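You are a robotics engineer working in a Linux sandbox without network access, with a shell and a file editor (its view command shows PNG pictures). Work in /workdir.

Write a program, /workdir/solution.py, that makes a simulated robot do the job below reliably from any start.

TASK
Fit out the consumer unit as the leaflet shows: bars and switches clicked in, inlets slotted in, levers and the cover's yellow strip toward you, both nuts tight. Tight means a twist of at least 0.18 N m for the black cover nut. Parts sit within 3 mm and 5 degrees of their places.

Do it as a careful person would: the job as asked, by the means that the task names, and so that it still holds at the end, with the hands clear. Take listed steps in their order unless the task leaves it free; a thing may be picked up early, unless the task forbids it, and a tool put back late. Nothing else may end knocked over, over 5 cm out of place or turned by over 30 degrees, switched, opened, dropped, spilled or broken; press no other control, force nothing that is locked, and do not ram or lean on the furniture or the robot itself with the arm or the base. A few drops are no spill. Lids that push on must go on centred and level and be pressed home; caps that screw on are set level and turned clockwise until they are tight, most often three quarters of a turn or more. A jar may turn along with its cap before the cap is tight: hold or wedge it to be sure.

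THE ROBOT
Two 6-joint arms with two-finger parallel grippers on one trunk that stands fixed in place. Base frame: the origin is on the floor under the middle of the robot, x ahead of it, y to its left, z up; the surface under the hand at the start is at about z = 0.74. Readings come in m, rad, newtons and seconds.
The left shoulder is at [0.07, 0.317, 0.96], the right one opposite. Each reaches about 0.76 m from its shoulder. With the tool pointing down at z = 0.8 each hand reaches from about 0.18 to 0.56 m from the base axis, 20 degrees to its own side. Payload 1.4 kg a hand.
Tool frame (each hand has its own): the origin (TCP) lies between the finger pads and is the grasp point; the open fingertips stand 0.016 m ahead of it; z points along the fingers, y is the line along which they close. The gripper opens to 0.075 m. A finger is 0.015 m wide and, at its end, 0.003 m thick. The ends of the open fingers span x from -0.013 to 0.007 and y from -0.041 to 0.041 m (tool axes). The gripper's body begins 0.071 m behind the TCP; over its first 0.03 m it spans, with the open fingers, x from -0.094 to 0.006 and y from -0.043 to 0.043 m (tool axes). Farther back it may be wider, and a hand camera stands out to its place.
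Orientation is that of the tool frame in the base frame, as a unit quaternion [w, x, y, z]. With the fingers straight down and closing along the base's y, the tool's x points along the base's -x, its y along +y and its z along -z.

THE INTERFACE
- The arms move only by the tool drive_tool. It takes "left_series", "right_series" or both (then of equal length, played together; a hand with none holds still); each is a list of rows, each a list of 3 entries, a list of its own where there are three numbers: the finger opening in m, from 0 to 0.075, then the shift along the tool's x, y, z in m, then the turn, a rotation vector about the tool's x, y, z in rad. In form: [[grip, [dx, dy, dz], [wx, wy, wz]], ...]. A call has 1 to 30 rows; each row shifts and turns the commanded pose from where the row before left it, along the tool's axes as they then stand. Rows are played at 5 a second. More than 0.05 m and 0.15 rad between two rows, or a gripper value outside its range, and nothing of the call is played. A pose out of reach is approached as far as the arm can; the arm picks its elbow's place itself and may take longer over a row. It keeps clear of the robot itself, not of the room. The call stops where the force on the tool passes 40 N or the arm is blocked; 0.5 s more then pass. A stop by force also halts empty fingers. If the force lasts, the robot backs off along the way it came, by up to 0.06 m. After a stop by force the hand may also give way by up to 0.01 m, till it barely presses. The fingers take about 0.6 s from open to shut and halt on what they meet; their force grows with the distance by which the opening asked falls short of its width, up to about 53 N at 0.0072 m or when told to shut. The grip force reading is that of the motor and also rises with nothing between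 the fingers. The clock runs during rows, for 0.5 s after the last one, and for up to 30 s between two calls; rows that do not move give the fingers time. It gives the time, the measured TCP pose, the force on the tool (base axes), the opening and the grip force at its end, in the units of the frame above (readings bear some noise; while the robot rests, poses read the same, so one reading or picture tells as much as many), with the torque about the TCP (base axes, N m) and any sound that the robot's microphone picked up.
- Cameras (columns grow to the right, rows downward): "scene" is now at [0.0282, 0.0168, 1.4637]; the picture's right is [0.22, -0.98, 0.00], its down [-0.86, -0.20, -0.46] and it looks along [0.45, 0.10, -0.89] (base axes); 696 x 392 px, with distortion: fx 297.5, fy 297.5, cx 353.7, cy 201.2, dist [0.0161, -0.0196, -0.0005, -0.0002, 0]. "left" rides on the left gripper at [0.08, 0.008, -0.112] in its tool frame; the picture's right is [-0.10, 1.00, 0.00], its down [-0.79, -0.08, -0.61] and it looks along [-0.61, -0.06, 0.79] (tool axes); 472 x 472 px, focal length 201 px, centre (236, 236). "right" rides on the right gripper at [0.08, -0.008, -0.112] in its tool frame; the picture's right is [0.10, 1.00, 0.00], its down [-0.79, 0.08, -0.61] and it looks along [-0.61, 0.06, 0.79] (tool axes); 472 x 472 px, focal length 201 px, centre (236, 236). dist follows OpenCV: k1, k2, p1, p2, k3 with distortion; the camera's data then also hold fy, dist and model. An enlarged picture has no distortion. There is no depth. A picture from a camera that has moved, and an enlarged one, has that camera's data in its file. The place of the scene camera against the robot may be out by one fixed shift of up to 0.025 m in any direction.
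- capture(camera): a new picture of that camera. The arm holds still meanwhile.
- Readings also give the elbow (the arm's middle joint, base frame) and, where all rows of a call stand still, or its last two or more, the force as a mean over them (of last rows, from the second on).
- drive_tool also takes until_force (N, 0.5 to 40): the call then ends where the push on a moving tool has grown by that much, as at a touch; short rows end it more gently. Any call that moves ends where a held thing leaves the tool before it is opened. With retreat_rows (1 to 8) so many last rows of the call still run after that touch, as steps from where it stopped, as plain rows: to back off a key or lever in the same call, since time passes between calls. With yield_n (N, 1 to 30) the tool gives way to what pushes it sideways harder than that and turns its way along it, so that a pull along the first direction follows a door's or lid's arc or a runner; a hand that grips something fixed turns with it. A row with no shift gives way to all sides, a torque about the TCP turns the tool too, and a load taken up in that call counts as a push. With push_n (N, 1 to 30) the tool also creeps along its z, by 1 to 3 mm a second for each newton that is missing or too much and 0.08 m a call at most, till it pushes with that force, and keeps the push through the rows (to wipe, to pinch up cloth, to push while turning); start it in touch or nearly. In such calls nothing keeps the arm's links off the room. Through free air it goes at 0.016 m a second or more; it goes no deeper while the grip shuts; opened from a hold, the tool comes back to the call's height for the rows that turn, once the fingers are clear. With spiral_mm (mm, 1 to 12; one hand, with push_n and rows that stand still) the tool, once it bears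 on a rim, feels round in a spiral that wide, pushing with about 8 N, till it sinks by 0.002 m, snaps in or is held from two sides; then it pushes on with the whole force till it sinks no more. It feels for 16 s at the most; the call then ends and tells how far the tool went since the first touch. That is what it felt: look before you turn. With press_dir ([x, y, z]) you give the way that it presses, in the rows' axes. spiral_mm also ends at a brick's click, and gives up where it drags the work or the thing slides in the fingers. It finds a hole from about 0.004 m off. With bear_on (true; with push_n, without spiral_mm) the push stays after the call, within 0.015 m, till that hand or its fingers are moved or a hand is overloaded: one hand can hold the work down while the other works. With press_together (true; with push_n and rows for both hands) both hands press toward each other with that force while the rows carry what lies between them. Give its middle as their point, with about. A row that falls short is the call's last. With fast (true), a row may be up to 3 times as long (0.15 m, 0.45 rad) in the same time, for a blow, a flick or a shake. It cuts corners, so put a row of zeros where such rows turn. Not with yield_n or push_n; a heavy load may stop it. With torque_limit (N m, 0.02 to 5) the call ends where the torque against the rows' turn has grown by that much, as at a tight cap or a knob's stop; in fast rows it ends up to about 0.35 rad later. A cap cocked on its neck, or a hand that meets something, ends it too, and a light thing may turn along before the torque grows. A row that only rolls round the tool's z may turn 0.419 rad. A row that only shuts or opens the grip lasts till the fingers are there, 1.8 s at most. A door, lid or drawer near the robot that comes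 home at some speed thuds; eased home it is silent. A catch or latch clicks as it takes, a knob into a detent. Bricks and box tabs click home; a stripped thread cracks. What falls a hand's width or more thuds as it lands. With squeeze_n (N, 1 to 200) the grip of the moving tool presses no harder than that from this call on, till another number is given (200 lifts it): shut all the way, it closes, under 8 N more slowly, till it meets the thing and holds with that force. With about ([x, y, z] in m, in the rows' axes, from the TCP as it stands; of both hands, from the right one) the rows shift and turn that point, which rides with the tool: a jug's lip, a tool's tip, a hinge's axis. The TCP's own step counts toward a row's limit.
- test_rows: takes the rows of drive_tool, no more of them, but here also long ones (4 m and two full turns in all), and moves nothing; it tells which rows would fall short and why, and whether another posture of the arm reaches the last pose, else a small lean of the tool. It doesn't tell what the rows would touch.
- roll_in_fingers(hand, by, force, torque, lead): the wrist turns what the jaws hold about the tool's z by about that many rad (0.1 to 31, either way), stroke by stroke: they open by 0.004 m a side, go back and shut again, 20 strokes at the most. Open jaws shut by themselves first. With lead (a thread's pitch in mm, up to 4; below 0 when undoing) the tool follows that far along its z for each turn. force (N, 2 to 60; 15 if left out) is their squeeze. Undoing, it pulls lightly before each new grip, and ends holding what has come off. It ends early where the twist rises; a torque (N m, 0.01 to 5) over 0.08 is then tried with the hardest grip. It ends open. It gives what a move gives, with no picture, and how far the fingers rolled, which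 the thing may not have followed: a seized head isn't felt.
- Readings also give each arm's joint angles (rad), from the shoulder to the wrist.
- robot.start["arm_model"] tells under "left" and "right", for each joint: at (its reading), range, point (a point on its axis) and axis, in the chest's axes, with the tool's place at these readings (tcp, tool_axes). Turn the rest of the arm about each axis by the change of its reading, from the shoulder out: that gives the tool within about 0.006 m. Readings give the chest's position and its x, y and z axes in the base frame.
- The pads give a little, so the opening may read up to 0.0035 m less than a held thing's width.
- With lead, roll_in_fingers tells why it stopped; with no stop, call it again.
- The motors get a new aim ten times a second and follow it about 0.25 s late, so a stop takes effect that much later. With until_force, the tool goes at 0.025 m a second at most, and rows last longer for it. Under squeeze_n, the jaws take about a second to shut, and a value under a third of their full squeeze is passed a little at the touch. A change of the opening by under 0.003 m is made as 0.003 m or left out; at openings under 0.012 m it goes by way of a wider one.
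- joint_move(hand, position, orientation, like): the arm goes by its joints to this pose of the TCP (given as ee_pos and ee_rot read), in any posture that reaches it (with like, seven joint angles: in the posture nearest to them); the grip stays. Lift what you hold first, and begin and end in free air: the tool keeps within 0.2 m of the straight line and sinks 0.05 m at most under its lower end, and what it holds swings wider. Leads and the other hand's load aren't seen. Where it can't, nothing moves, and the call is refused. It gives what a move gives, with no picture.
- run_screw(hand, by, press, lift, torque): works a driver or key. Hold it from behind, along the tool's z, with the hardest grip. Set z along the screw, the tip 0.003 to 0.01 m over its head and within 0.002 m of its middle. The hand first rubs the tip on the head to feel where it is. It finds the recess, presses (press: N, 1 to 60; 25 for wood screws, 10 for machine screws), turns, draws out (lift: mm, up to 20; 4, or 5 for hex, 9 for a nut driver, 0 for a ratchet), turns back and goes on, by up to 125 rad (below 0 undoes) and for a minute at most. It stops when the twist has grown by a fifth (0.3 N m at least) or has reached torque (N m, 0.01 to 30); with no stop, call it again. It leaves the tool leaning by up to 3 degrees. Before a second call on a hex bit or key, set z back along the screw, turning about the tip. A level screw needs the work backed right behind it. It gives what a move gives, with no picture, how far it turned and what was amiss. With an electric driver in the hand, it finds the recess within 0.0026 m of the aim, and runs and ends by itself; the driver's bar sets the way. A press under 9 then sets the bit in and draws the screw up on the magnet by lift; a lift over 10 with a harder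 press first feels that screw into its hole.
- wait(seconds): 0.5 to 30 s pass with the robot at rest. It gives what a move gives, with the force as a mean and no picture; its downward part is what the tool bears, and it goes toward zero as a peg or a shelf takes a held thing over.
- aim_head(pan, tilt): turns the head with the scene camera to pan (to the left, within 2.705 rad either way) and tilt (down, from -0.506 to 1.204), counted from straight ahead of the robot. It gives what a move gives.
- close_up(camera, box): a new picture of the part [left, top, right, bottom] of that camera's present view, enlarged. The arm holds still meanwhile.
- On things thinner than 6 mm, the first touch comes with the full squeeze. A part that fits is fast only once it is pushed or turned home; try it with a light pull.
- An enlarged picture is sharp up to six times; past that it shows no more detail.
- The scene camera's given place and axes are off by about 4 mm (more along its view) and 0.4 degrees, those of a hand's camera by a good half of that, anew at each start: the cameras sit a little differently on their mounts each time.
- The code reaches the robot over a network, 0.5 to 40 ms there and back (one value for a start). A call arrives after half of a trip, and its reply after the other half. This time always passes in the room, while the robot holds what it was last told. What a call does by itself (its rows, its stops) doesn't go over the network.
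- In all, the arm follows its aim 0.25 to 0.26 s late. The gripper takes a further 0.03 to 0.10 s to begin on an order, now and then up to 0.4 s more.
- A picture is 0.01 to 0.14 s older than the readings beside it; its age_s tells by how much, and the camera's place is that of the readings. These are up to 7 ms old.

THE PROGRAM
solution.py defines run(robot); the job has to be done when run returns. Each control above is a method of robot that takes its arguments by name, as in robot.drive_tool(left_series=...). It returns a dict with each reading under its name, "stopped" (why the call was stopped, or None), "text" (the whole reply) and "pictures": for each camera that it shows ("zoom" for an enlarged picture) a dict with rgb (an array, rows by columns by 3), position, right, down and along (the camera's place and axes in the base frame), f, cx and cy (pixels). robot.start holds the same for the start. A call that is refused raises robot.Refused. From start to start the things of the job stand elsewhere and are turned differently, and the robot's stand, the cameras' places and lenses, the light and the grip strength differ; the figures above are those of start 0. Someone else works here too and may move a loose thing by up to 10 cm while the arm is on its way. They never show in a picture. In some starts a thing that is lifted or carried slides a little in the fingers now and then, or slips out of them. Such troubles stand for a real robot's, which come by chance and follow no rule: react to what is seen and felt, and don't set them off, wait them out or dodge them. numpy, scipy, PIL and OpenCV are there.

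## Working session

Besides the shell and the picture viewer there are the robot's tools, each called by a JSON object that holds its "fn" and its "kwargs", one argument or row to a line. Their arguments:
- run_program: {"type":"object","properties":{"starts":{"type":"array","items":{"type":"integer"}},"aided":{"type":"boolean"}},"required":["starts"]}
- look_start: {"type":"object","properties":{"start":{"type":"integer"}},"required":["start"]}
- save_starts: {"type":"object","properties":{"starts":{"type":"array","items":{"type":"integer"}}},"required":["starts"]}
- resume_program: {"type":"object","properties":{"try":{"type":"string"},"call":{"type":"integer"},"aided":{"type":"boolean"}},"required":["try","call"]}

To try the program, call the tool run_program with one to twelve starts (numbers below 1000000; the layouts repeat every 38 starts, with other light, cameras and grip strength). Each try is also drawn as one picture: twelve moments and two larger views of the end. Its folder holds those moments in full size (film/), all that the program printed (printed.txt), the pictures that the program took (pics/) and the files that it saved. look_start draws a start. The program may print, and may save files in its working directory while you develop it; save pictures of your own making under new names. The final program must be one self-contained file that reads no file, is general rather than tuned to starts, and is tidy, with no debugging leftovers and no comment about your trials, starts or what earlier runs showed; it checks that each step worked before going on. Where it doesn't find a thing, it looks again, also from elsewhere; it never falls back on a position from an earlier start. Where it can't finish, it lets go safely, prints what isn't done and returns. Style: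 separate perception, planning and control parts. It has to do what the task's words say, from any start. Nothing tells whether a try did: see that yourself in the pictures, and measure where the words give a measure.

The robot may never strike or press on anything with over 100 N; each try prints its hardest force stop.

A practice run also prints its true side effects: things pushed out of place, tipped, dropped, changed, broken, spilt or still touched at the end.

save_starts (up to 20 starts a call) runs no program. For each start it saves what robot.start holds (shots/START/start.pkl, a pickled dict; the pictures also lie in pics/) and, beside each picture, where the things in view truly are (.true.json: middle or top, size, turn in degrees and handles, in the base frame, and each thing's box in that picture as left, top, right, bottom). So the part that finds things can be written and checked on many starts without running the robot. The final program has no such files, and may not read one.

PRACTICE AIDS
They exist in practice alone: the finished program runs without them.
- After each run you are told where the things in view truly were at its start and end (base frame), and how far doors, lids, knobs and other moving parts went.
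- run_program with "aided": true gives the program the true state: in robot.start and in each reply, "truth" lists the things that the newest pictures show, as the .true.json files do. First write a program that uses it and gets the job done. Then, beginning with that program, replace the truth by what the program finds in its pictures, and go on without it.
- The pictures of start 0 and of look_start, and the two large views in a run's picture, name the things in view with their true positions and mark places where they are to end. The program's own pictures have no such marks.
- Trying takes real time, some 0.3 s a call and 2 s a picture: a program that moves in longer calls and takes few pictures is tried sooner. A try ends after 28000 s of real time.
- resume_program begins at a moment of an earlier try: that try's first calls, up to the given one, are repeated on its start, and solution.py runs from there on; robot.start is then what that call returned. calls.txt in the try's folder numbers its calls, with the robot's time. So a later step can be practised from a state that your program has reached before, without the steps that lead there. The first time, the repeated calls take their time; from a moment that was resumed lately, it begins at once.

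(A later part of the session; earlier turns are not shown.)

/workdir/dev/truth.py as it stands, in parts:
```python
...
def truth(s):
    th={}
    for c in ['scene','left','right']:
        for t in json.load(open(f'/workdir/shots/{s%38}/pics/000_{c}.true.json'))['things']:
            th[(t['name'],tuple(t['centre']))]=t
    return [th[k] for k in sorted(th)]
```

```bash
cd /workdir/dev; cat devlib.py exp6.py p1.py t3.py; cat util.py mont.py truth.py; ls ../data | head -50
```

```text
import time, pickle, os, traceback
cv2.setNumThreads(1)
np.set_printoptions(precision=1,suppress=True,linewidth=200,floatmode='fixed')
_LOG=[]; _F=open('log.txt','w'); _T0=time.time(); _N=[0]
os.makedirs('v',exist_ok=True)
def log(*a): _LOG.append(a)
def say(*a):
    print('%4.0f'%(time.time()-_T0),*[('%.2f'%x if isinstance(x,(float,np.floating)) else '(%.2f,%d)'%x if isinstance(x,tuple) and len(x)==2 and isinstance(x[1],int) else x) for x in a],file=_F,flush=True)
def keep(pic,outline=None):
    _N[0]+=1; s=2 if pic.rgb.shape[1]<800 else 1
    im=cv2.resize(np.ascontiguousarray(pic.rgb[:,:,::-1]),None,fx=s,fy=s,interpolation=cv2.INTER_CUBIC)
    if outline is not None and len(outline.pixels):
        off,cl=outline.search(3)
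        for (u,v),o,c in zip(outline.pixels,off,cl):
            cv2.circle(im,(int(((u+.5)*s-.5)*16),int(((v+.5)*s-.5)*16)),18,(0,255,0) if abs(o)<1.2 and c>0.3 else ((0,255,255) if c>0.3 else (0,0,255)),-1,cv2.LINE_AA,4)
    cv2.imwrite('v/%03d.jpg'%_N[0],im,[1,80]); return '#%d'%_N[0]
def show(arm,fit,start,rough):
    T=arm.pose
    say('  look',keep(fit.picture,fit.outlines[0]),arm.hand[0],fit.support(),'R'*int(rough),'corr',(T[:3,3]-start[:3,3])/MM,'%.1f'%(gap(T,start)[1]/DEG),*(['held',fit.support(arm.held)] if arm.held else []))
def finish(): pickle.dump(_LOG,open('log.pkl','wb'))

def park_q(h): return np.array([(115 if h=='left' else -115)*DEG,0.05,0.2,1.3,0,0])
def scene_picture(robot):
    robot.aim_head(pan=0,tilt=1.05)
    p=Picture(robot.capture(camera='scene')['pictures']['scene'],None)
    tiles=[]
    v0,v1=np.clip(p.project([[0.9,0,0.81],[0.15,0,0.74]])[:,1],0,392); ys=np.linspace(v0,v1,4).astype(int)
    for j in range(3):
        for i in range(4): tiles.append(robot.close_up(camera='scene',box=[174*i,int(ys[j]),174*i+174,int(ys[j+1])])['pictures']['zoom'])
    m=stitched(tiles); return Picture(m,colour_table(m['rgb']))
KINDS=['earth bar']+['neutral bar']*2+['inlet']*4+['main switch']+['leakage switch']*2+['breaker']*6+['cover']+['nut']*2
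def calibrate(arm,world):
    s=1 if arm.hand=='left' else -1
    for k,q in enumerate([(-.5,.05,.3,1.2,0,0),(-.75,.25,.2,1.1,.0,1.3),(-.3,.2,.3,.9,-.4,-1.2),(0.1,.0,.55,.5,0,-.3),(-.7,.3,.2,.9,.45,.5)]):
        q=np.array(q)*[s,1,1,1,s,s]
        if k==0: arm.jump(q); arm.find_own_fingers()
        else: arm.follow([q])
        say('cal',arm.pose[:3,3]/MM); arm.look(world,True)
def err(arm,place):
    D=inv(place)@arm.pose@arm.hold; return np.r_[D[:3,3]/MM,rotvec(D)/DEG]
def travel(arm,T):
    up=lambda T:np.clip(arm.model.joints(shifted(T,EZ*max(0,0.90-T[2,3]))),arm.kinematics.low+.03,arm.kinematics.high-.03)
    arm.follow(np.vstack([np.linspace(up(arm.pose),up(T),8),arm.model.joints(T)]))
def run(robot):
  try:
    arms={h:Arm(robot,h) for h in HANDS}
    for h in HANDS: arms[h].jump(park_q(h))
    pic=scene_picture(robot); W=World(*survey(pic,KINDS)); say('survey',len(W.bodies),keep(pic,Outline(pic,W.bodies)))
    arm=arms['left']; calibrate(arm,W)
    P=Planner(W,{h:arms[h].model for h in HANDS})
    for kind,p,mouth in [('inlet',(-28,INLET_Y,FLOOR),24),('breaker',(-1.5*PITCH,0,RAIL_SEAT),6),('breaker',(-.5*PITCH,0,RAIL_SEAT),6)]:
        place=W.unit.T@pose(np.array(p)*MM)
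        m,b=min([(m,b) for b in W.loose(kind) for m in [P.first_move(b,place)] if m and m.hand=='left'],key=lambda o:o[0].cost)
        say(kind,m.cost,m.final,b.middle/MM); G=inv(b.T)@m.pick; place=m.target
        arm.grip=m.width+0.012; travel(arm,shifted(m.pick,EZ*.05)); arm.look(W)
        for i in range(2): arm.move(b.T@G); say('at',(inv(b.T@G)@arm.pose)[:3,3]/MM)
        arm.look(W)
        arm.set_grip(0); say(arm.reply['text']); arm.held=b; W.bodies.remove(b); arm.hold=inv(arm.pose)@b.T
        arm.move(shifted(arm.pose,EZ*.05)); arm.look(W); say('hold',(arm.hold@G)[:3,3]/MM,rotvec(arm.hold@G)/DEG,arm.opening/MM)
        side=W.unit.T[:3,0]*0.004*(kind=='breaker')
        travel(arm,shifted(place@inv(arm.hold),EZ*.08+side)); arm.look(W)
        arm.move(shifted(place@inv(arm.hold),EZ*(mouth+10)*MM+side)); arm.look(W); say('err',err(arm,place))
        for i in range(4):
            arm.move(shifted(place@inv(arm.hold),EZ*(mouth+4)*MM)); say('err',err(arm,place)); arm.look(W); say('err',err(arm,place))
        arm.move(place@inv(arm.hold),0.1); arm.look(W); say('seat',err(arm,place),arm.force)
        J=arm.kinematics.jacobian(arm.q); c0=arm.command; Kq=np.array([80,80,80,10,10,10.])
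        for F in (4,8,12,16,20,24,28,0):
            arm.send(np.linspace(arm.command,c0+J[:3].T@(-F*EZ)/Kq,3)[1:]); t=arm.reply['text']
            tau=J.T@np.r_[arm.force,arm.reply['left_ft_torque']]
            say('press',F,err(arm,place),arm.force,'dq',(arm.command-arm.q)*1e3,'tau',tau,[l for l in t.split('\n') if 'ound' in l or 'click' in l]); log('press',arm.command-arm.q,tau)
            if F in (12,28,0): arm.look(W); say('err',err(arm,place))
        arm.set_grip(m.width+0.008); b.T=arm.pose@arm.hold; arm.held=None; W.bodies.append(b); arm.move(shifted(arm.pose,EZ*.04)); f=arm.look(W)
        Fit([f.picture],[b],[Freedom([b],b.middle,2*MM,2*DEG)],W.others(b)[:-1]+arm.fingers()); D=inv(place)@b.T; say('final',D[:3,3]/MM,rotvec(D)/DEG); b.fixed=True
  except Exception: say(traceback.format_exc()); say(arm.reply['text'])
  finish()
from util import *
import time, collections
from scipy.spatial import ConvexHull
exec(src('abcdefgh'))
d=pickle.load(open('/workdir/shots/0/start.pkl','rb'))
M={h:ArmModel(Kinematics(h,d['arm_model'][h],np.array(d['chest position']))) for h in HANDS}
def steps():
    S=[(k,(x,BAR_Y,FLOOR)) for k,x in zip(('earth bar','neutral bar','neutral bar'),BAR_X)]+[('inlet',(x,INLET_Y,FLOOR)) for x in INLET_X]
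    n=0
    for k in ['main switch']+(['leakage switch']+['breaker']*3)*2:
        w=1 if k=='breaker' else 2; S.append((k,((n+w/2-6)*PITCH,0,RAIL_SEAT))); n+=w
    return S+[('cover',(0,0,21.5))]+[('nut',(s*POST_X,0,62)) for s in SIDES]
for s in map(int,sys.argv[1:]):
    tab,B,off=pickle.load(open(f'../data/map_{s}.pkl','rb'))
    W=World(tab,[Body(k,T) for k,T in B]); P=Planner(W,M); t0=time.time(); out=[]
    for k,p in steps():
        place=W.unit.T@pose(np.array(p)*MM); opts=[]
        for b in W.loose(k):
            m=P.first_move(b,place)
            if m: opts.append((m.cost,b,m,P.chain))
        if not opts:
            out.append(f'**{k[:4]}:NONE{[b.middle[:2].round(2).tolist() for b in W.loose(k)]}')
            if W.loose(k): b=W.loose(k)[0]; b.T=place; b.fixed=True
            continue
        c,b,m,ch=min(opts,key=lambda o:o[0]); G=grasps_of(k); g=ch[-1][1]
        out.append(f"{k[:2]}{c:.1f}"+''.join('LR'[x[1][0]] for x in ch)+'/%d'%round(np.arccos(min(1,-G.T[g[1],g[2]][2,2]))/DEG)+('x' if abs(G.T[g[1],g[2]][0,1])>.9 and k!='nut' else '')+'!'*len(m.blockers))
        b.T=place; b.fixed=True
    print(s,'%.0fs'%(time.time()-t0),' '.join(out))
from util import *
import time
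exec(src('abcde'))
from truth import truth
KINDS=['earth bar']+['neutral bar']*2+['inlet']*4+['main switch']+['leakage switch']*2+['breaker']*6+['cover']+['nut']*2
NAME={'cable inlet':'inlet','white front cover':'cover','red main switch':'main switch','blue earth leakage switch':'leakage switch','narrow circuit breaker':'breaker','green earth bar':'earth bar','blue neutral bar':'neutral bar'}
for s in map(int,sys.argv[1:]):
    L=load(f'../data/scene_{s}.pkl'); t0=time.time()
    m=stitched([p for t,p in L if t=='tile']); pic=Picture(m,colour_table(m['rgb']))
    table,B=survey(pic,KINDS); t=time.time()-t0
    D=[];N=[]
    for th in truth(s):
        k=NAME.get(th['name'],'nut'); c=[b.middle-th['centre'] for b in B if b.kind==k] or [np.ones(3)]
        D.append(min(c,key=np.linalg.norm)); N.append(k)
    D=np.array(D); off=np.median(D,0); off[2]=0; e=np.linalg.norm(D-off,axis=1)
    miss=list(KINDS)+['unit','leaflet']; [miss.remove(b.kind) for b in B]
    q=np.array([b.q for b in B[3:]])
    print(s,'%.1fs'%t,'off',(off[:2]*1e3).round(),'med %.1f'%(np.median(e)*1e3),'bad',[(n,round(x*1e3)) for n,x in zip(N,e) if x>0.004],'miss',miss,'minq',q.min(0),'leaf %.2f'%Fit([pic],B[:1],[sliding(B[0],1e-4,1e-4)],B[1:],(3,)).support()[0],'unit',(B[1].T[:3,3]-off)[:2].round(3),round(rotvec(B[1].T)[2]/DEG))
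    pickle.dump((table-off[:2],[(b.kind,shifted(b.T,-off)) for b in B],off),open(f'../data/map_{s}.pkl','wb'))
    cv2.imwrite(f'/tmp/d{s}.png',draw(pic,Outline(pic,B),1))
import pickle, cv2, numpy as np, sys
sys.path.insert(0,'/workdir/dev')
from mont import montage
np.set_printoptions(precision=4,suppress=True,linewidth=160)
def load(f):
    L=pickle.load(open(f,'rb'))
    for t,p in L: p['rgb']=cv2.imdecode(p.pop('png'),1)
    return L
def bgr(p): return np.ascontiguousarray(p['rgb'][:,:,::-1])
def proj(p,P):
    R=np.array([p['right'],p['down'],p['along']]); c=(np.asarray(P)-p['position'])@R.T
    return c[...,:2]/c[...,2:]*p['f']+[p['cx'],p['cy']]
def rectify(p,O,U,V,ur,vr,s=5,step=10,off=0.5):
    us=np.arange(ur[0],ur[1],1/s); vs=np.arange(vr[1],vr[0],-1/s)
    P=np.array(O)+us[None,:,None]*1e-3*np.array(U)+vs[:,None,None]*1e-3*np.array(V)
    uv=(proj(p,P)-off).astype(np.float32); im=cv2.remap(bgr(p),uv[...,0],uv[...,1],cv2.INTER_CUBIC)
    im=(255*(im/255.)**0.7).astype(np.uint8); o=im.copy()
    for u in range(int(np.ceil(ur[0]/step))*step,ur[1],step):
        x=int((u-ur[0])*s); cv2.line(o,(x,0),(x,o.shape[0]),(0,255,255) if u else (0,0,255),1)
    for v in range(int(np.ceil(vr[0]/step))*step,vr[1],step):
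        y=int((vr[1]-v)*s); cv2.line(o,(0,y),(o.shape[1],y),(0,255,255) if v else (0,0,255),1)
    o=cv2.addWeighted(o,0.35,im,0.65,0)
    for u in range(int(np.ceil(ur[0]/step))*step,ur[1],step*(1 if s*step>35 else 2)): cv2.putText(o,str(u),(int((u-ur[0])*s),12),0,0.4,(255,255,255),1)
    for v in range(int(np.ceil(vr[0]/step))*step,vr[1],step): cv2.putText(o,str(v),(0,int((vr[1]-v)*s)),0,0.4,(255,255,255),1)
    return o
def src(*names):
    import glob
    return ''.join(open(f).read() for f in sorted(glob.glob('/workdir/dev/src/*.py')) if not names or f.split('/')[-1][0] in names[0])
def draw(pic,outline=None,s=2,crop=None,gamma=0.8):
    im=cv2.resize(np.ascontiguousarray(pic.rgb[:,:,::-1]),None,fx=s,fy=s,interpolation=cv2.INTER_CUBIC)
    im=(255*(im/255.)**gamma).astype(np.uint8)
    if outline is not None and len(outline.pixels):
        off,cl=outline.search(3)
        for (u,v),o,c in zip(outline.pixels,off,cl):
            col=(0,255,0) if abs(o)<1.2 and c>0.3 else ((0,255,255) if c>0.3 else (0,0,255))
            cv2.circle(im,(int(((u+.5)*s-.5)*16),int(((v+.5)*s-.5)*16)),12 if s<2 else 18,col,-1,cv2.LINE_AA,4)
    if crop is not None: im=im[max(0,int(crop[1]*s)):int(crop[3]*s),max(0,int(crop[0]*s)):int(crop[2]*s)]
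    return im
def mosaic(tiles,f=None):
    f=f or np.mean([p['f'] for p in tiles])
    lo=np.min([[-p['cx']/p['f'],-p['cy']/p['f']] for p in tiles],0); hi=np.max([[(p['rgb'].shape[1]-p['cx'])/p['f'],(p['rgb'].shape[0]-p['cy'])/p['f']] for p in tiles],0)
    W,H=((hi-lo)*f).astype(int); c=-lo*f; M=np.zeros((H,W,3),np.uint8)
    for p in tiles:
        k=f/p['f']; A=np.array([[k,0,c[0]-.5-k*(p['cx']-.5)],[0,k,c[1]-.5-k*(p['cy']-.5)]])
        pad=cv2.copyMakeBorder(p['rgb'],2,2,2,2,cv2.BORDER_REPLICATE); A[:,2]-=2*k
        cv2.warpAffine(pad,A,(W,H),M,cv2.INTER_LINEAR,cv2.BORDER_TRANSPARENT)
    return dict(tiles[0],rgb=M,f=f,cx=c[0],cy=c[1])
import sys, cv2, numpy as np
def montage(files, out, cols=2, scale=1.0):
    ims=[cv2.imread(f) if isinstance(f,str) else f for f in files]
    ims=[cv2.resize(i,None,fx=scale,fy=scale,interpolation=cv2.INTER_CUBIC if scale>1 else cv2.INTER_AREA) for i in ims]
    h=max(i.shape[0] for i in ims); w=max(i.shape[1] for i in ims)
    rows=(len(ims)+cols-1)//cols
    M=np.zeros((rows*h,cols*w,3),np.uint8)
    for k,i in enumerate(ims):
        M[(k//cols)*h:(k//cols)*h+i.shape[0],(k%cols)*w:(k%cols)*w+i.shape[1]]=i
    cv2.imwrite(out,M)
if __name__=='__main__':
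    montage(sys.argv[4:],sys.argv[1],int(sys.argv[2]),float(sys.argv[3]))
import json
def truth(s):
    th={}
    for c in ['scene','left','right']:
        for t in json.load(open(f'/workdir/shots/{s%38}/pics/000_{c}.true.json'))['things']:
            th[(t['name'],tuple(t['centre']))]=t
    return [th[k] for k in sorted(th)]
close_38.pkl
ctl_0.pkl
ctl_76.pkl
ctlfit_0.pkl
ctlfit_76.pkl
grip1.pkl
map_0.pkl
map_1.pkl
map_10.pkl
map_11.pkl
map_12.pkl
map_13.pkl
map_14.pkl
map_2.pkl
map_3.pkl
map_4.pkl
map_5.pkl
map_6.pkl
map_7.pkl
map_8.pkl
map_9.pkl
scene_0.pkl
scene_1.pkl
scene_10.pkl
scene_11.pkl
scene_12.pkl
scene_13.pkl
scene_14.pkl
scene_2.pkl
scene_3.pkl
scene_4.pkl
scene_5.pkl
scene_6.pkl
scene_7.pkl
scene_8.pkl
scene_9.pkl
```

```bash
cd /workdir/runs/010_start38; ls; cat log.txt | cut -c1-220 | head -120; head -30 calls.txt | cut -c1-250
```

```text
calls.txt
film
film.png
log.pkl
log.txt
pics
printed.txt
solution.py
v
  14 survey 20 #1
  19 mount left [ 1.1 -0.2 -1.8] (0.95,150)
  19 cal [277.3 183.1 955.0]
  20   look #2 l (0.86,1763) R corr [-2.2 14.0  1.0] 3.2
  23 cal [326.3 122.7 923.5]
  24   look #3 l (0.82,1412) R corr [-1.1  0.9 -2.1] 0.7
  29 cal [348.0 118.6 949.0]
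  29   look #4 l (0.82,1550)  corr [-1.1  2.6 -0.9] 0.2
  31 cal [401.2 342.0 923.8]
  32   look #5 l (0.88,1535)  corr [-0.1 -0.7  0.1] 0.2
  34 cal [374.8 164.6 929.3]
  35   look #6 l (0.85,1134)  corr [-0.1  0.3 -0.2] 0.2
  36 inlet 1.07 True [257.0  94.4 758.0]
  40   look #7 l (0.82,658)  corr [0.6 0.3 0.4] 0.1
  41 at [-0.8 -0.7  0.0]
  42 at [ 0.1 -0.4  1.3]
  42   look #8 l (0.77,240)  corr [-0.1  0.4  0.3] 0.0
  43 clock: 42.8
left_ee_pos: [0.2627, 0.0868, 0.768]
left_ee_rot: [-0.007, 0.892, 0.45, -0.029]
left_wrist_force: [0.1, -0.5, 1.5]
left_mean force: [-0.01, -0.82, 0.83]
left_ft_torque: [-0.02, 0.06, 0.03]
left_gripper_width: 0.0132
left_gripper_force: 53.6
left_joint angles: [0.923, 0.471, 0.0, 2.166, 0.529, 1.517, -1.285]
left_elbow: [0.1439, 0.189, 1.1948]
right_ee_pos: [-0.0407, -0.5221, 0.9796]
right_ee_rot: [0.01, 0.843, 0.537, -0.006]
right_wrist_force: [1.3, 3.3, -1.3]
right_mean force: [1.22, 2.54, -1.48]
right_ft_torque: [0.0, -0.03, -0.06]
right_gripper_width: 0.0749
right_gripper_force: 0.0
right_joint angles: [-2.004, 0.04, 0.0, 1.784, 1.297, 1.56, 0.003]
right_elbow: [0.0472, -0.3281, 1.224]
left joints allow a turn about the tool's z of: [0.698, -3.491]
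chest position: [-0.0, -0.0001, 0.96]
chest axes: [[1.0, 0.0, 0.0], [0.0, 1.0, 0.0], [0.0, 0.0, 1.0]]
head pan, tilt: [0.0, 1.051]
  46   look #9 l (0.86,658)  corr [0.2 0.2 0.0] 0.2 held (0.79,93)
  46 hold [-1.8  0.2 -0.2] [ 0.4 -1.3 -0.8] 13.20
  51   look #10 l (0.80,525)  corr [-0.1 -0.5  0.6] 0.3 held (0.77,99)
  54   look #11 l (0.81,494)  corr [-0.8  0.2 -0.4] 0.1 held (0.81,104)
  54 err [ 1.0  0.6 36.1  0.4 -0.3 -0.2]
  55 err [-1.9 -1.3 25.5 -0.2  0.2  0.1]
  56   look #12 l (0.79,521)  corr [0.9 0.4 0.2] 0.2 held (0.78,97)
  56 err [-2.3 -0.2 25.9 -0.1  0.4  0.1]
  57 err [-0.1  0.6 29.0 -0.1  0.1  0.1]
  57   look #13 l (0.80,503)  corr [-0.4  0.1 -0.6] 0.1 held (0.80,100)
  57 err [-0.1  0.3 28.4 -0.1 -0.0  0.2]
  59 err [ 0.6  0.5 27.5  0.2 -0.0 -0.2]
  59   look #14 l (0.79,508)  corr [-0.4 -0.3 -0.2] 0.1 held (0.79,97)
  59 err [ 0.9 -0.0 27.3  0.3  0.1 -0.4]
  61 err [ 0.6 -0.9 27.2 -0.3  0.0  0.0]
  62   look #15 l (0.80,509)  corr [0.4 0.7 0.3] 0.1 held (0.81,104)
  62 err [ 0.1 -0.5 27.6 -0.2 -0.1 -0.5]
  65   look #16 l (0.81,514)  corr [0.3 0.3 0.6] 0.1 held (0.80,105)
  65 seat [ 0.2  2.0 22.7  0.1 -0.3  0.9] [ 0.0 -0.6  9.1]
  67 press 4 [ 0.3  2.4 22.4  0.4 -0.2  1.1] [ 0.4  0.0 13.8] dq [  0.8  68.0  35.8 -66.0  -8.9  -1.3] tau [ 0.0 -5.9 -2.9  0.4  0.4  0.0] []
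  68 press 8 [ 0.2  1.4 21.8  0.3 -0.3  1.1] [ 0.0 -0.3 18.3] dq [  0.8  90.5  42.5 -75.8 -19.7  -0.8] tau [-0.2 -7.8 -3.9  0.5  0.6  0.1] []
  69 press 12 [-0.2  1.6 21.4  0.1 -0.2  1.1] [-2.9  0.4 21.4] dq [ -0.2 109.1  57.2 -89.6 -32.6  -0.3] tau [-0.3 -8.7 -3.6  1.3  0.6  0.0] []
  69   look #17 l (0.79,511)  corr [ 0.5 -0.2  0.8] 0.2 held (0.77,104)
  69 err [ 0.1  2.2 22.1  0.4  0.0  1.0]
  70 press 16 [ 0.2  1.3 21.5  0.2  0.1  0.9] [-2.1 -1.1 24.1] dq [   0.8  130.6   65.9 -100.4  -45.4    0.1] tau [ -0.8 -10.0  -4.6   1.1   0.5  -0.1] []
  72 press 20 [-0.1  0.6 20.2 -0.0  0.2  0.9] [-3.6  0.1 28.2] dq [   0.8  147.2   80.6 -115.2  -58.2    0.6] tau [ -0.5 -11.5  -4.9   1.7   0.8  -0.1] []
  73 press 24 [-1.2 -3.1 15.4 -0.7  0.6  0.8] [-2.1  0.6 30.8] dq [   2.8  162.7   82.3 -124.0  -71.0    1.1] tau [ -0.1 -12.8  -5.8   1.5   1.1   0.0] []
  74 press 28 [-2.1 -2.9 14.9 -0.7  0.6  0.9] [ 0.1 -1.5 34.0] dq [   0.8  184.3   91.0 -132.8  -83.8    1.6] tau [ -0.8 -14.7  -7.4   0.8   0.9   0.1] []
  75   look #18 l (0.35,541) R corr [0.0 0.0 0.0] 0.0 held (0.78,90)
  75 err [-2.1 -2.9 14.9 -0.7  0.6  0.9]
  77 press 0 [ 0.2  2.7 23.2  0.6  0.4  0.8] [-3.8 -0.3 11.0] dq [  2.8  44.4  30.1 -61.2  -3.1  -1.8] tau [-0.7 -4.2 -1.3  1.1  0.0 -0.1] []
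  77   look #19 l (0.80,520)  corr [-0.7 -0.1 -0.6] 0.0 held (0.76,104)
  77 err [ 0.1  1.8 22.7  0.4  0.6  0.6]
  79   look #20 l (0.75,555)  corr [ 0.4 -0.5  0.1] 0.1
  80 final [-1.3  1.0  2.4] [0.8 1.1 0.7]
  80 breaker 1.03 True [278.6 328.9 776.5]
  84   look #21 l (0.86,1011)  corr [ 0.2 -0.0 -0.1] 0.1
  85 at [ 0.3 -0.4 -0.1]
  86 at [-0.5  2.1 -2.5]
  86   look #22 l (0.87,758)  corr [ 0.1  0.2 -0.5] 0.1
  88 clock: 79.1
left_ee_pos: [0.2801, 0.3117, 0.805]
left_ee_rot: [-0.023, 0.726, 0.688, -0.002]
left_wrist_force: [1.9, 0.9, -0.5]
left_mean force: [2.2, 0.35, 0.12]
left_ft_torque: [-0.04, 0.07, -0.04]
left_gripper_width: 0.0439
left_gripper_force: 52.9
left_joint angles: [0.166, 0.117, 0.0, 2.478, 0.585, 1.595, -1.459]
left_elbow: [0.1101, 0.2921, 1.2221]
right_ee_pos: [-0.0407, -0.5221, 0.9796]
right_ee_rot: [0.01, 0.843, 0.537, -0.006]
right_wrist_force: [1.8, 2.8, -1.9]
right_mean force: [1.5, 2.44, -1.43]
right_ft_torque: [-0.06, -0.05, -0.03]
right_gripper_width: 0.0749
right_gripper_force: 0.0
right_joint angles: [-2.004, 0.04, 0.0, 1.784, 1.297, 1.56, 0.003]
right_elbow: [0.0472, -0.3281, 1.224]
left joints allow a turn about the tool's z of: [0.524, -3.84]
chest position: [-0.0, -0.0001, 0.96]
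chest axes: [[1.0, 0.0, 0.0], [0.0, 1.0, 0.0], [0.0, 0.0, 1.0]]
head pan, tilt: [0.0, 1.051]
  90   look #23 l (0.87,835)  corr [ 0.5 -0.0  0.3] 0.1 held (0.86,116)
  90 hold [ 0.4 -0.4  2.4] [ 0.3 -0.1 -0.5] 43.90
  94   look #24 l (0.75,876)  corr [-0.2  0.0 -0.6] 0.1 held (0.81,75)
  97   look #25 l (0.68,672)  corr [ 0.1  0.8 -0.1] 0.1 held (0.81,74)
  97 err [ 3.4  0.1 14.8 -0.2 -0.0  0.0]
  98 err [ 0.9  0.1  9.1  0.1 -0.1  0.0]
  98   look #26 l (0.67,646)  corr [-0.7 -0.2 -0.4] 0.0 held (0.83,74)
  98 err [ 0.7 -0.7  8.7  0.0  0.1 -0.1]
  99 err [-0.0 -0.3  9.9 -0.2  0.1  0.1]
 100   look #27 l (0.68,657)  corr [-0.4 -0.4  0.2] 0.1 held (0.82,74)
 100 err [ 0.4 -0.7 10.1 -0.2 -0.0  0.1]
 101 err [-0.9  0.3  8.9 -0.0  0.0  0.1]
 102   look #28 l (0.69,659)  corr [ 0.5 -0.2 -0.3] 0.1 held (0.83,73)
 102 err [-0.5  0.9  8.6  0.0 -0.0  0.1]
 103 err [-0.6 -1.0  8.6 -0.1  0.2  0.1]
 103   look #29 l (0.67,608)  corr [ 0.4  0.1 -0.3] 0.1 held (0.85,73)
 103 err [-0.5 -0.5  8.3  0.0  0.1  0.1]
1 1.7 s joint_move
2 4.3 s joint_move
3 5.5 s aim_head
4 5.5 s capture
5 5.5 s close_up
6 5.5 s close_up
7 5.5 s close_up
8 5.5 s close_up
9 5.6 s close_up
10 5.6 s close_up
11 5.6 s close_up
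12 5.6 s close_up
13 5.7 s close_up
14 5.7 s close_up
15 5.7 s close_up
16 5.7 s close_up
17 13.1 s joint_move
18 13.1 s capture
19 13.2 s capture
20 17.7 s drive_tool
21 17.7 s capture
22 24.5 s drive_tool
23 25.8 s drive_tool
24 25.8 s capture
25 28.8 s drive_tool
26 28.9 s capture
27 33.5 s drive_tool
28 33.5 s capture
29 38.5 s drive_tool
30 38.6 s close_up
```

View /workdir/start0/pics/000_scene.png

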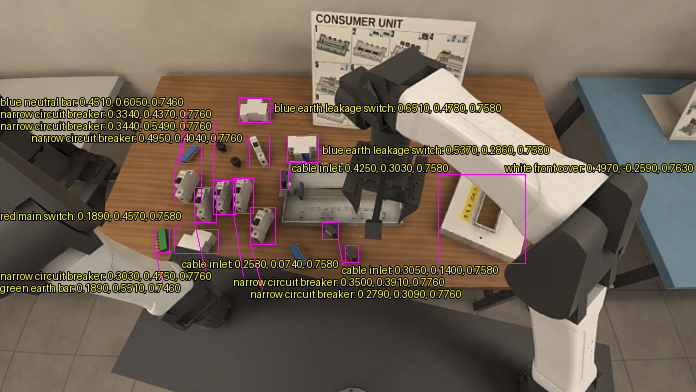

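```bash
cd /workdir; python3 dev/mont.py /tmp/m.png 2 0.75 runs/010_start38/v/015.jpg runs/010_start38/v/016.jpg runs/010_start38/v/020.jpg runs/010_start38/v/029.jpg; sed -n 120,175p runs/010_start38/log.txt | cut -c1-200 | grep -v "^left\|^right\|^chest\|^head"; python3 -c "
import cv2;print(cv2.imread('runs/010_start38/v/015.jpg').shape)"
```

```text
 103 err [-0.5 -0.5  8.3  0.0  0.1  0.1]
 105   look #30 l (0.67,610)  corr [-0.2 -0.2  0.1] 0.1 held (0.83,73)
 105 seat [ 0.0 -0.3  1.4  0.0  0.2 -0.2] [ 0.1  0.2 -0.4]
 107 press 4 [ 0.6 -0.9 -0.2 -0.2  0.1 -0.4] [0.1 0.7 6.1] dq [ -1.0  20.9  21.3 -24.6 -19.3   2.6] tau [ 0.3 -2.2 -1.1  0.2  0.3 -0.0] []
 108 press 8 [ 0.5 -1.0  0.2 -0.2  0.0 -0.4] [ 0.6 -0.2 10.2] dq [ -1.0  40.9  28.8 -38.6 -34.7   2.9] tau [ 0.0 -3.8 -2.1  0.2  0.4  0.0] []
 109 press 12 [ 0.4 -1.4 -0.5 -0.3  0.1 -0.5] [ 1.0 -0.8 13.6] dq [ -1.0  57.0  38.3 -53.7 -49.1   2.2] tau [-0.2 -5.1 -3.0  0.2  0.5  0.0] []
 109   look #31 l (0.67,602)  corr [1.0 0.3 0.9] 0.2 held (0.85,73)
 109 err [ 0.3 -0.1  0.4 -0.1  0.1 -0.6]
 110 press 16 [-0.1 -0.8 -0.8 -0.3  0.1 -0.6] [ 1.0  0.7 16.6] dq [ -1.0  73.0  45.8 -66.7 -64.5   2.5] tau [ 0.5 -6.1 -3.4  0.5  0.6 -0.0] []
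 111 press 20 [ 0.2 -1.1 -1.0 -0.3  0.0 -0.7] [-0.9  0.7 21.1] dq [ -1.0  91.0  55.3 -81.7 -77.9   0.7] tau [ 0.2 -7.4 -3.6  1.1  0.7 -0.1] []
 112 press 24 [ 0.1 -1.4 -1.4 -0.4  0.1 -0.7] [ 0.1  0.4 24.9] dq [ -1.0 108.0  64.8 -96.8 -93.3   1.0] tau [ 0.2 -8.8 -4.5  1.1  0.8 -0.1] []
 113 press 28 [-1.9 -2.9 -2.7 -0.7  0.3 -0.6] [-0.9  1.2 29.4] dq [  -3.0  124.1   71.3 -113.8 -108.7    1.3] tau [  0.3 -10.8  -5.5   1.0   1.1  -0.0] []
 114   look #32 l (0.51,590)  corr [ 0.7 -0.2 -0.3] 0.1 held (0.84,73)
 114 err [-1.6 -2.3 -3.0 -0.7  0.4 -0.5]
 115 press 0 [-0.2  0.7  0.2 -0.1  0.4 -0.5] [-3.7  1.7  2.9] dq [ -1.0   0.9  13.8 -11.6  -7.9   1.4] tau [-0.0 -1.0  0.4  0.6 -0.0 -0.0] []
 116   look #33 l (0.67,605)  corr [-0.7  0.0 -0.5] 0.0 held (0.83,73)
 116 err [-0.2  0.1 -0.2 -0.1  0.3 -0.6]
 118   look #34 l (0.74,868)  corr [ 0.1  0.3 -0.4] 0.1
 118 final [-0.0  0.1 -0.4] [ 0.1  0.2 -0.6]
 119 breaker 1.12 True [350.2 411.2 776.5]
 122   look #35 l (0.88,1011)  corr [-0.1 -0.4  0.1] 0.1
 123 at [-0.5  0.3 -1.5]
 124 at [ 0.4 -1.0  0.4]
 124   look #36 l (0.89,784)  corr [ 0.4 -0.5  0.3] 0.1
 126 clock: 112.1
 129   look #37 l (0.89,960)  corr [ 0.3 -0.1  0.2] 0.1 held (0.89,115)
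 129 hold [ 0.3 -0.2 -0.5] [-0.2 -0.1 -0.2] 43.90
 133   look #38 l (0.74,940)  corr [-1.0 -0.2 -0.2] 0.1 held (0.82,76)
 136   look #39 l (0.69,684)  corr [-0.3 -0.4 -0.2] 0.1 held (0.85,73)
 136 err [ 5.2 -0.3 14.6  0.1 -0.2 -0.3]
 138 err [ 0.7  0.3  8.7 -0.1  0.0 -0.1]
 138   look #40 l (0.67,673)  corr [-0.0  0.3 -0.1] 0.0 held (0.86,72)
 138 err [ 0.3  0.5  8.5 -0.0  0.2 -0.1]
 140 err [ 0.2 -0.2  6.6 -0.1 -0.1 -0.1]
(944, 944, 3)
```

View /tmp/m.png

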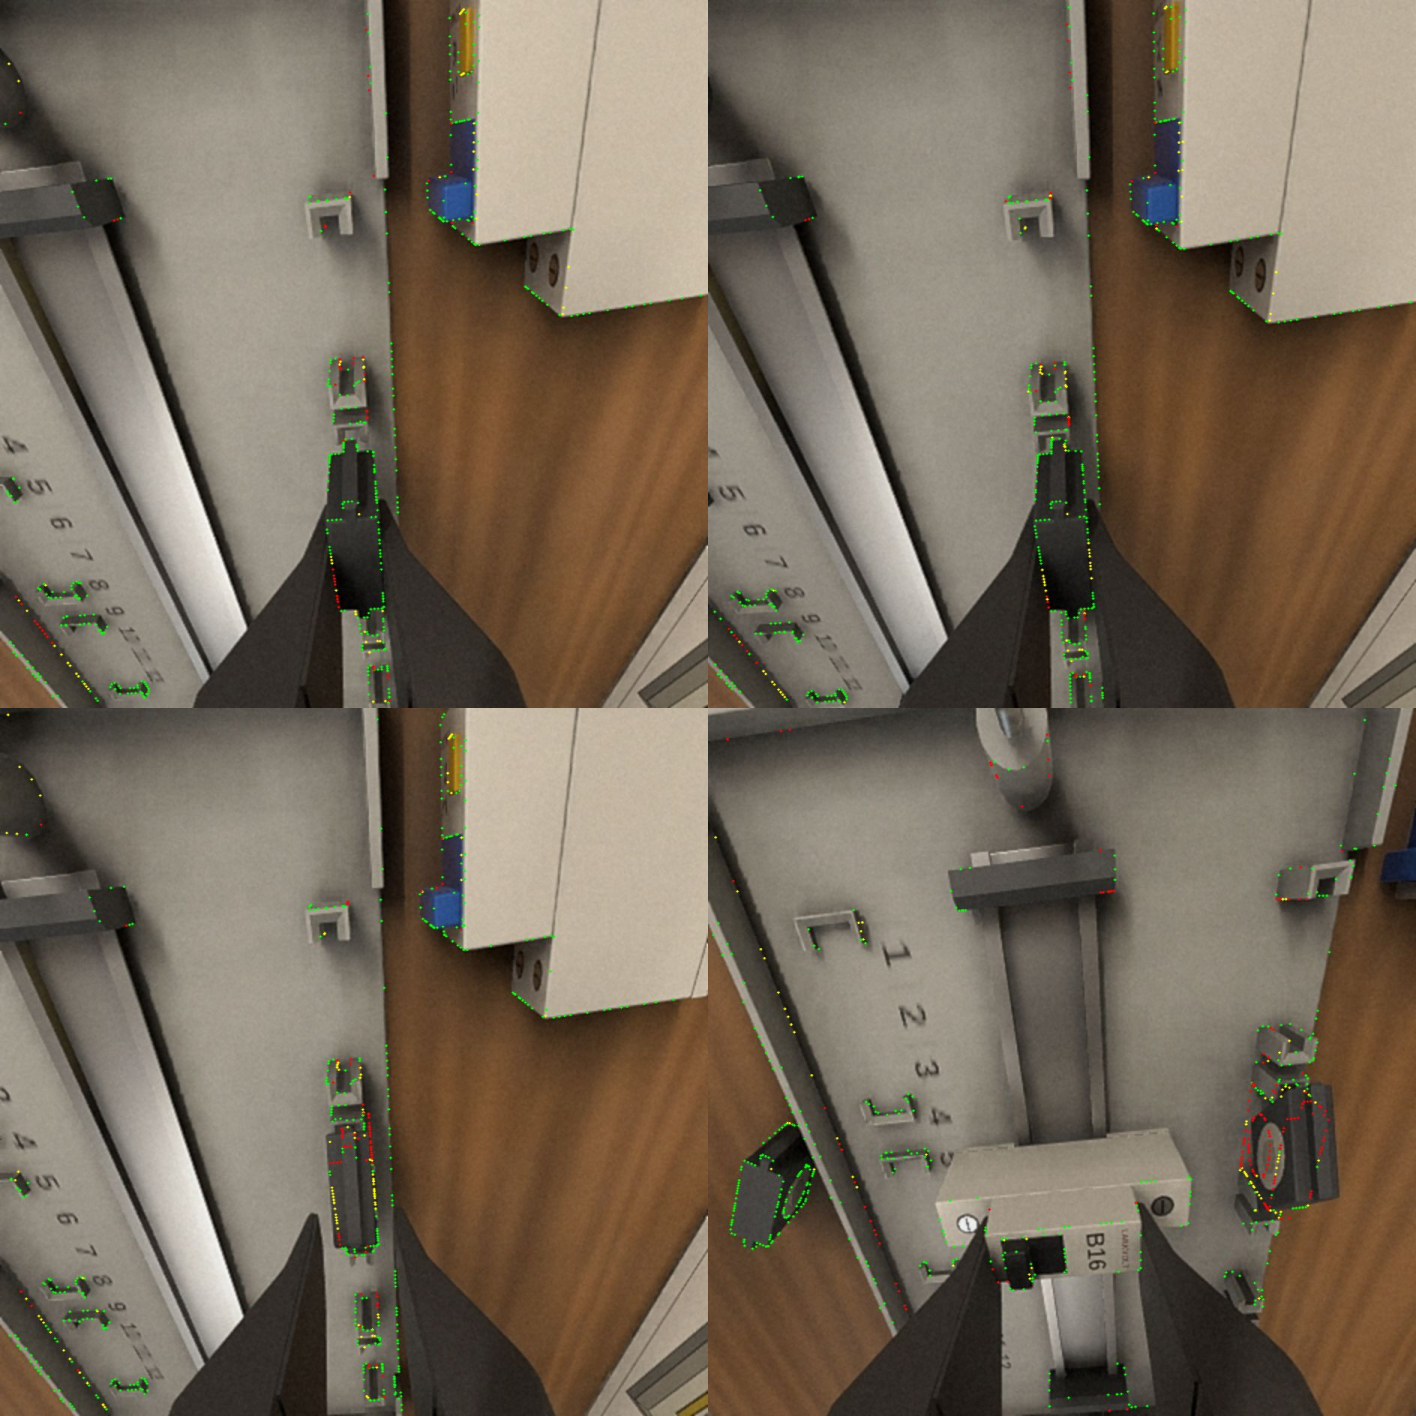

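```bash
cd /workdir/dev; export OMP_NUM_THREADS=1 OPENBLAS_NUM_THREADS=1; cat > far.py <<'E'
from truth import truth
import numpy as np
for s in range(38):
    o=[]
    for t in truth(s):
        c=np.array(t['centre']); d=min(np.hypot(c[0]-.06,c[1]-y) for y in (.317,-.317))
        if d>0.56: o.append((round(d,2),t['name'].split()[-2][:4]+t['name'].split()[-1][:2],'(%.2f %.2f z%.0f)'%(c[0],c[1],(c[2]-.74)*1e3)))
    print(s,' '.join('%.2f %s%s'%x for x in sorted(o,reverse=True)))
E
python3 far.py; python3 -c "
from truth import truth
print(truth(2)[0])"; (python3 t3.py 0 1 2 3 4 5 6 7 > /tmp/a.txt & python3 t3.py 8 9 10 11 12 13 14 > /tmp/b.txt; wait; cat /tmp/a.txt /tmp/b.txt)
```

```text
0 0.61 leaksw(0.65 0.48 z18)
1 0.59 eartba(0.65 0.23 z6)
2 0.76 leaksw(0.82 0.26 z18) 0.66 circbr(0.69 0.11 z36) 0.62 mainsw(0.68 0.31 z18) 0.58 leaksw(0.63 0.22 z36)
3 0.67 cablin(0.66 0.02 z18) 0.60 mainsw(0.65 0.40 z18) 0.60 leaksw(0.66 0.27 z36)
4 0.58 eartba(0.64 0.38 z6) 0.57 leaksw(0.61 0.46 z18)
5 0.69 leaksw(0.73 0.18 z18) 0.64 circbr(0.65 0.06 z36)
6 0.59 leaksw(0.64 0.22 z18)
7 0.57 leaksw(0.63 0.36 z18)
8 0.68 leaksw(0.74 0.31 z18) 0.67 mainsw(0.71 0.20 z18) 0.67 circbr(0.66 0.03 z36) 0.64 leaksw(0.63 -0.03 z18)
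9 0.61 circbr(0.64 0.15 z36)
10 0.68 leaksw(0.73 0.24 z18) 0.64 mainsw(0.70 0.39 z18)
11 0.67 mainsw(0.73 0.32 z18) 0.66 leaksw(0.71 0.23 z18) 0.64 cablin(0.63 0.03 z18) 0.60 circbr(0.62 0.12 z36)
12 0.67 leaksw(0.71 0.14 z18) 0.65 mainsw(0.70 0.43 z18) 0.61 leaksw(0.67 0.27 z18) 0.57 circbr(0.60 0.15 z36)
13 0.58 circbr(0.58 0.06 z36)
14 0.58 leaksw(0.63 0.45 z18) 0.57 circbr(0.60 0.12 z36)
15 0.69 mainsw(0.75 0.35 z18) 0.68 circbr(0.71 0.14 z36) 0.58 circbr(0.62 0.20 z36)
16 0.64 mainsw(0.68 0.50 z18) 0.59 leaksw(0.65 0.28 z18)
17 0.64 leaksw(0.69 0.21 z18)
18 0.66 circbr(0.69 0.14 z36) 0.65 leaksw(0.71 0.25 z18) 0.58 leaksw(0.64 0.40 z18) 0.57 fronco(0.62 -0.42 z23)
19 0.68 circbr(0.66 0.01 z36) 0.60 leaksw(0.64 0.17 z18)
20 0.67 leaksw(0.73 0.27 z18) 0.60 eartba(0.65 0.43 z6) 0.57 circbr(0.62 0.22 z36)
21 0.70 mainsw(0.76 0.37 z18) 0.64 leaksw(0.65 0.09 z18) 0.61 leaksw(0.67 0.28 z36) 0.61 circbr(0.65 0.17 z36)
22 
23 0.67 leaksw(0.73 0.27 z18) 0.63 neutba(0.69 0.39 z6)
24 0.69 leaksw(0.75 0.30 z18) 0.64 cablin(0.63 0.02 z18) 0.59 eartba(0.64 0.46 z6) 0.59 circbr(0.61 0.11 z36) 0.57 leaksw(0.62 0.24 z18)
25 0.58 leaksw(0.64 0.42 z18)
26 0.64 mainsw(0.69 0.40 z18) 0.58 leaksw(0.64 0.27 z18) 0.58 circbr(0.60 0.11 z36)
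27 
28 0.72 circbr(0.73 0.06 z36) 0.69 leaksw(0.74 0.26 z18) 0.62 cablin(0.66 0.18 z18) 0.60 eartba(0.66 0.34 z6)
29 0.67 leaksw(0.73 0.26 z18) 0.62 circbr(0.59 -0.00 z36) 0.62 cablin(0.65 -0.12 z18) 0.60 leaksw(0.63 0.14 z18)
30 0.67 leaksw(0.71 0.19 z18) 0.62 circbr(0.62 0.06 z36) 0.60 mainsw(0.65 0.35 z18)
31 0.66 cablin(0.71 -0.21 z18) 0.65 circbr(0.69 0.17 z36) 0.58 leaksw(0.63 0.25 z18) 0.56 mainsw(0.61 0.43 z18)
32 0.72 mainsw(0.77 0.20 z18) 0.66 circbr(0.66 0.03 z36) 0.63 leaksw(0.66 0.12 z36) 0.59 leaksw(0.64 0.22 z36) 0.58 circbr(0.64 0.28 z36)
33 0.61 leaksw(0.67 0.32 z36) 0.60 mainsw(0.65 0.42 z36)
34 0.62 cablin(0.61 0.02 z18) 0.58 mainsw(0.62 0.46 z18)
35 0.61 cablin(0.61 0.05 z18) 0.58 leaksw(0.64 0.30 z18)
36 0.68 leaksw(0.73 0.21 z18) 0.64 leaksw(0.62 0.00 z18) 0.57 mainsw(0.62 0.40 z18)
37 0.72 leaksw(0.78 0.28 z18) 0.62 cablin(0.67 0.21 z18) 0.59 circbr(0.61 0.10 z36)
{'name': 'blue earth leakage switch', 'centre': [0.629, 0.223, 0.776], 'size': [0.036, 0.082, 0.073], 'yaw': -100.0, 'tilt': 0, 'foot_top_z': [0.74, 0.813], 'box': [343, 267, 373, 294]}
0 4.3s off [-15.   0.] med 0.7 bad [('main switch', 1740)] miss ['main switch'] minq [0.81 0.63] leaf 0.76 unit [0.424 0.136] -78
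1 5.2s off [17. -7.] med 0.7 bad [] miss [] minq [0.77 0.66] leaf 0.82 unit [ 0.463 -0.104] -94
2 5.2s off [19. -5.] med 0.6 bad [] miss [] minq [0.78 0.74] leaf 0.90 unit [ 0.516 -0.035] -98
3 5.1s off [-16.  -6.] med 1.4 bad [] miss [] minq [0.78 0.71] leaf 0.85 unit [ 0.536 -0.027] -84
4 6.1s off [-19.  -0.] med 0.9 bad [] miss [] minq [0.8  0.74] leaf 0.86 unit [0.54 0.02] -85
5 5.4s off [-12.  18.] med 1.5 bad [] miss [] minq [0.77 0.77] leaf 0.85 unit [ 0.492 -0.097] -90
6 5.7s off [ 16. -10.] med 1.1 bad [] miss [] minq [0.7  0.69] leaf 0.69 unit [ 0.436 -0.092] -87
7 4.1s off [-13.   2.] med 0.6 bad [] miss [] minq [0.74 0.75] leaf 0.92 unit [0.535 0.002] -76
8 3.8s off [-11.  11.] med 0.9 bad [] miss [] minq [0.78 0.7 ] leaf 0.75 unit [ 0.464 -0.155] -104
9 5.4s off [-6.  8.] med 0.6 bad [] miss [] minq [0.83 0.76] leaf 0.84 unit [0.493 0.012] -80
10 5.4s off [-18.   1.] med 1.1 bad [] miss [] minq [0.82 0.64] leaf 0.87 unit [ 0.49  -0.068] -97
11 5.6s off [10. 22.] med 1.8 bad [('cover', 4)] miss [] minq [0.78 0.64] leaf 0.82 unit [ 0.485 -0.106] -102
12 5.3s off [ -2. -18.] med 1.6 bad [('cover', 5)] miss [] minq [0.81 0.72] leaf 0.84 unit [ 0.489 -0.053] -101
13 5.7s off [-15.  -9.] med 0.7 bad [] miss [] minq [0.7 0.6] leaf 0.73 unit [ 0.41  -0.073] -91
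14 6.0s off [-17.   2.] med 0.6 bad [] miss [] minq [0.78 0.67] leaf 0.77 unit [ 0.436 -0.056] -98
```

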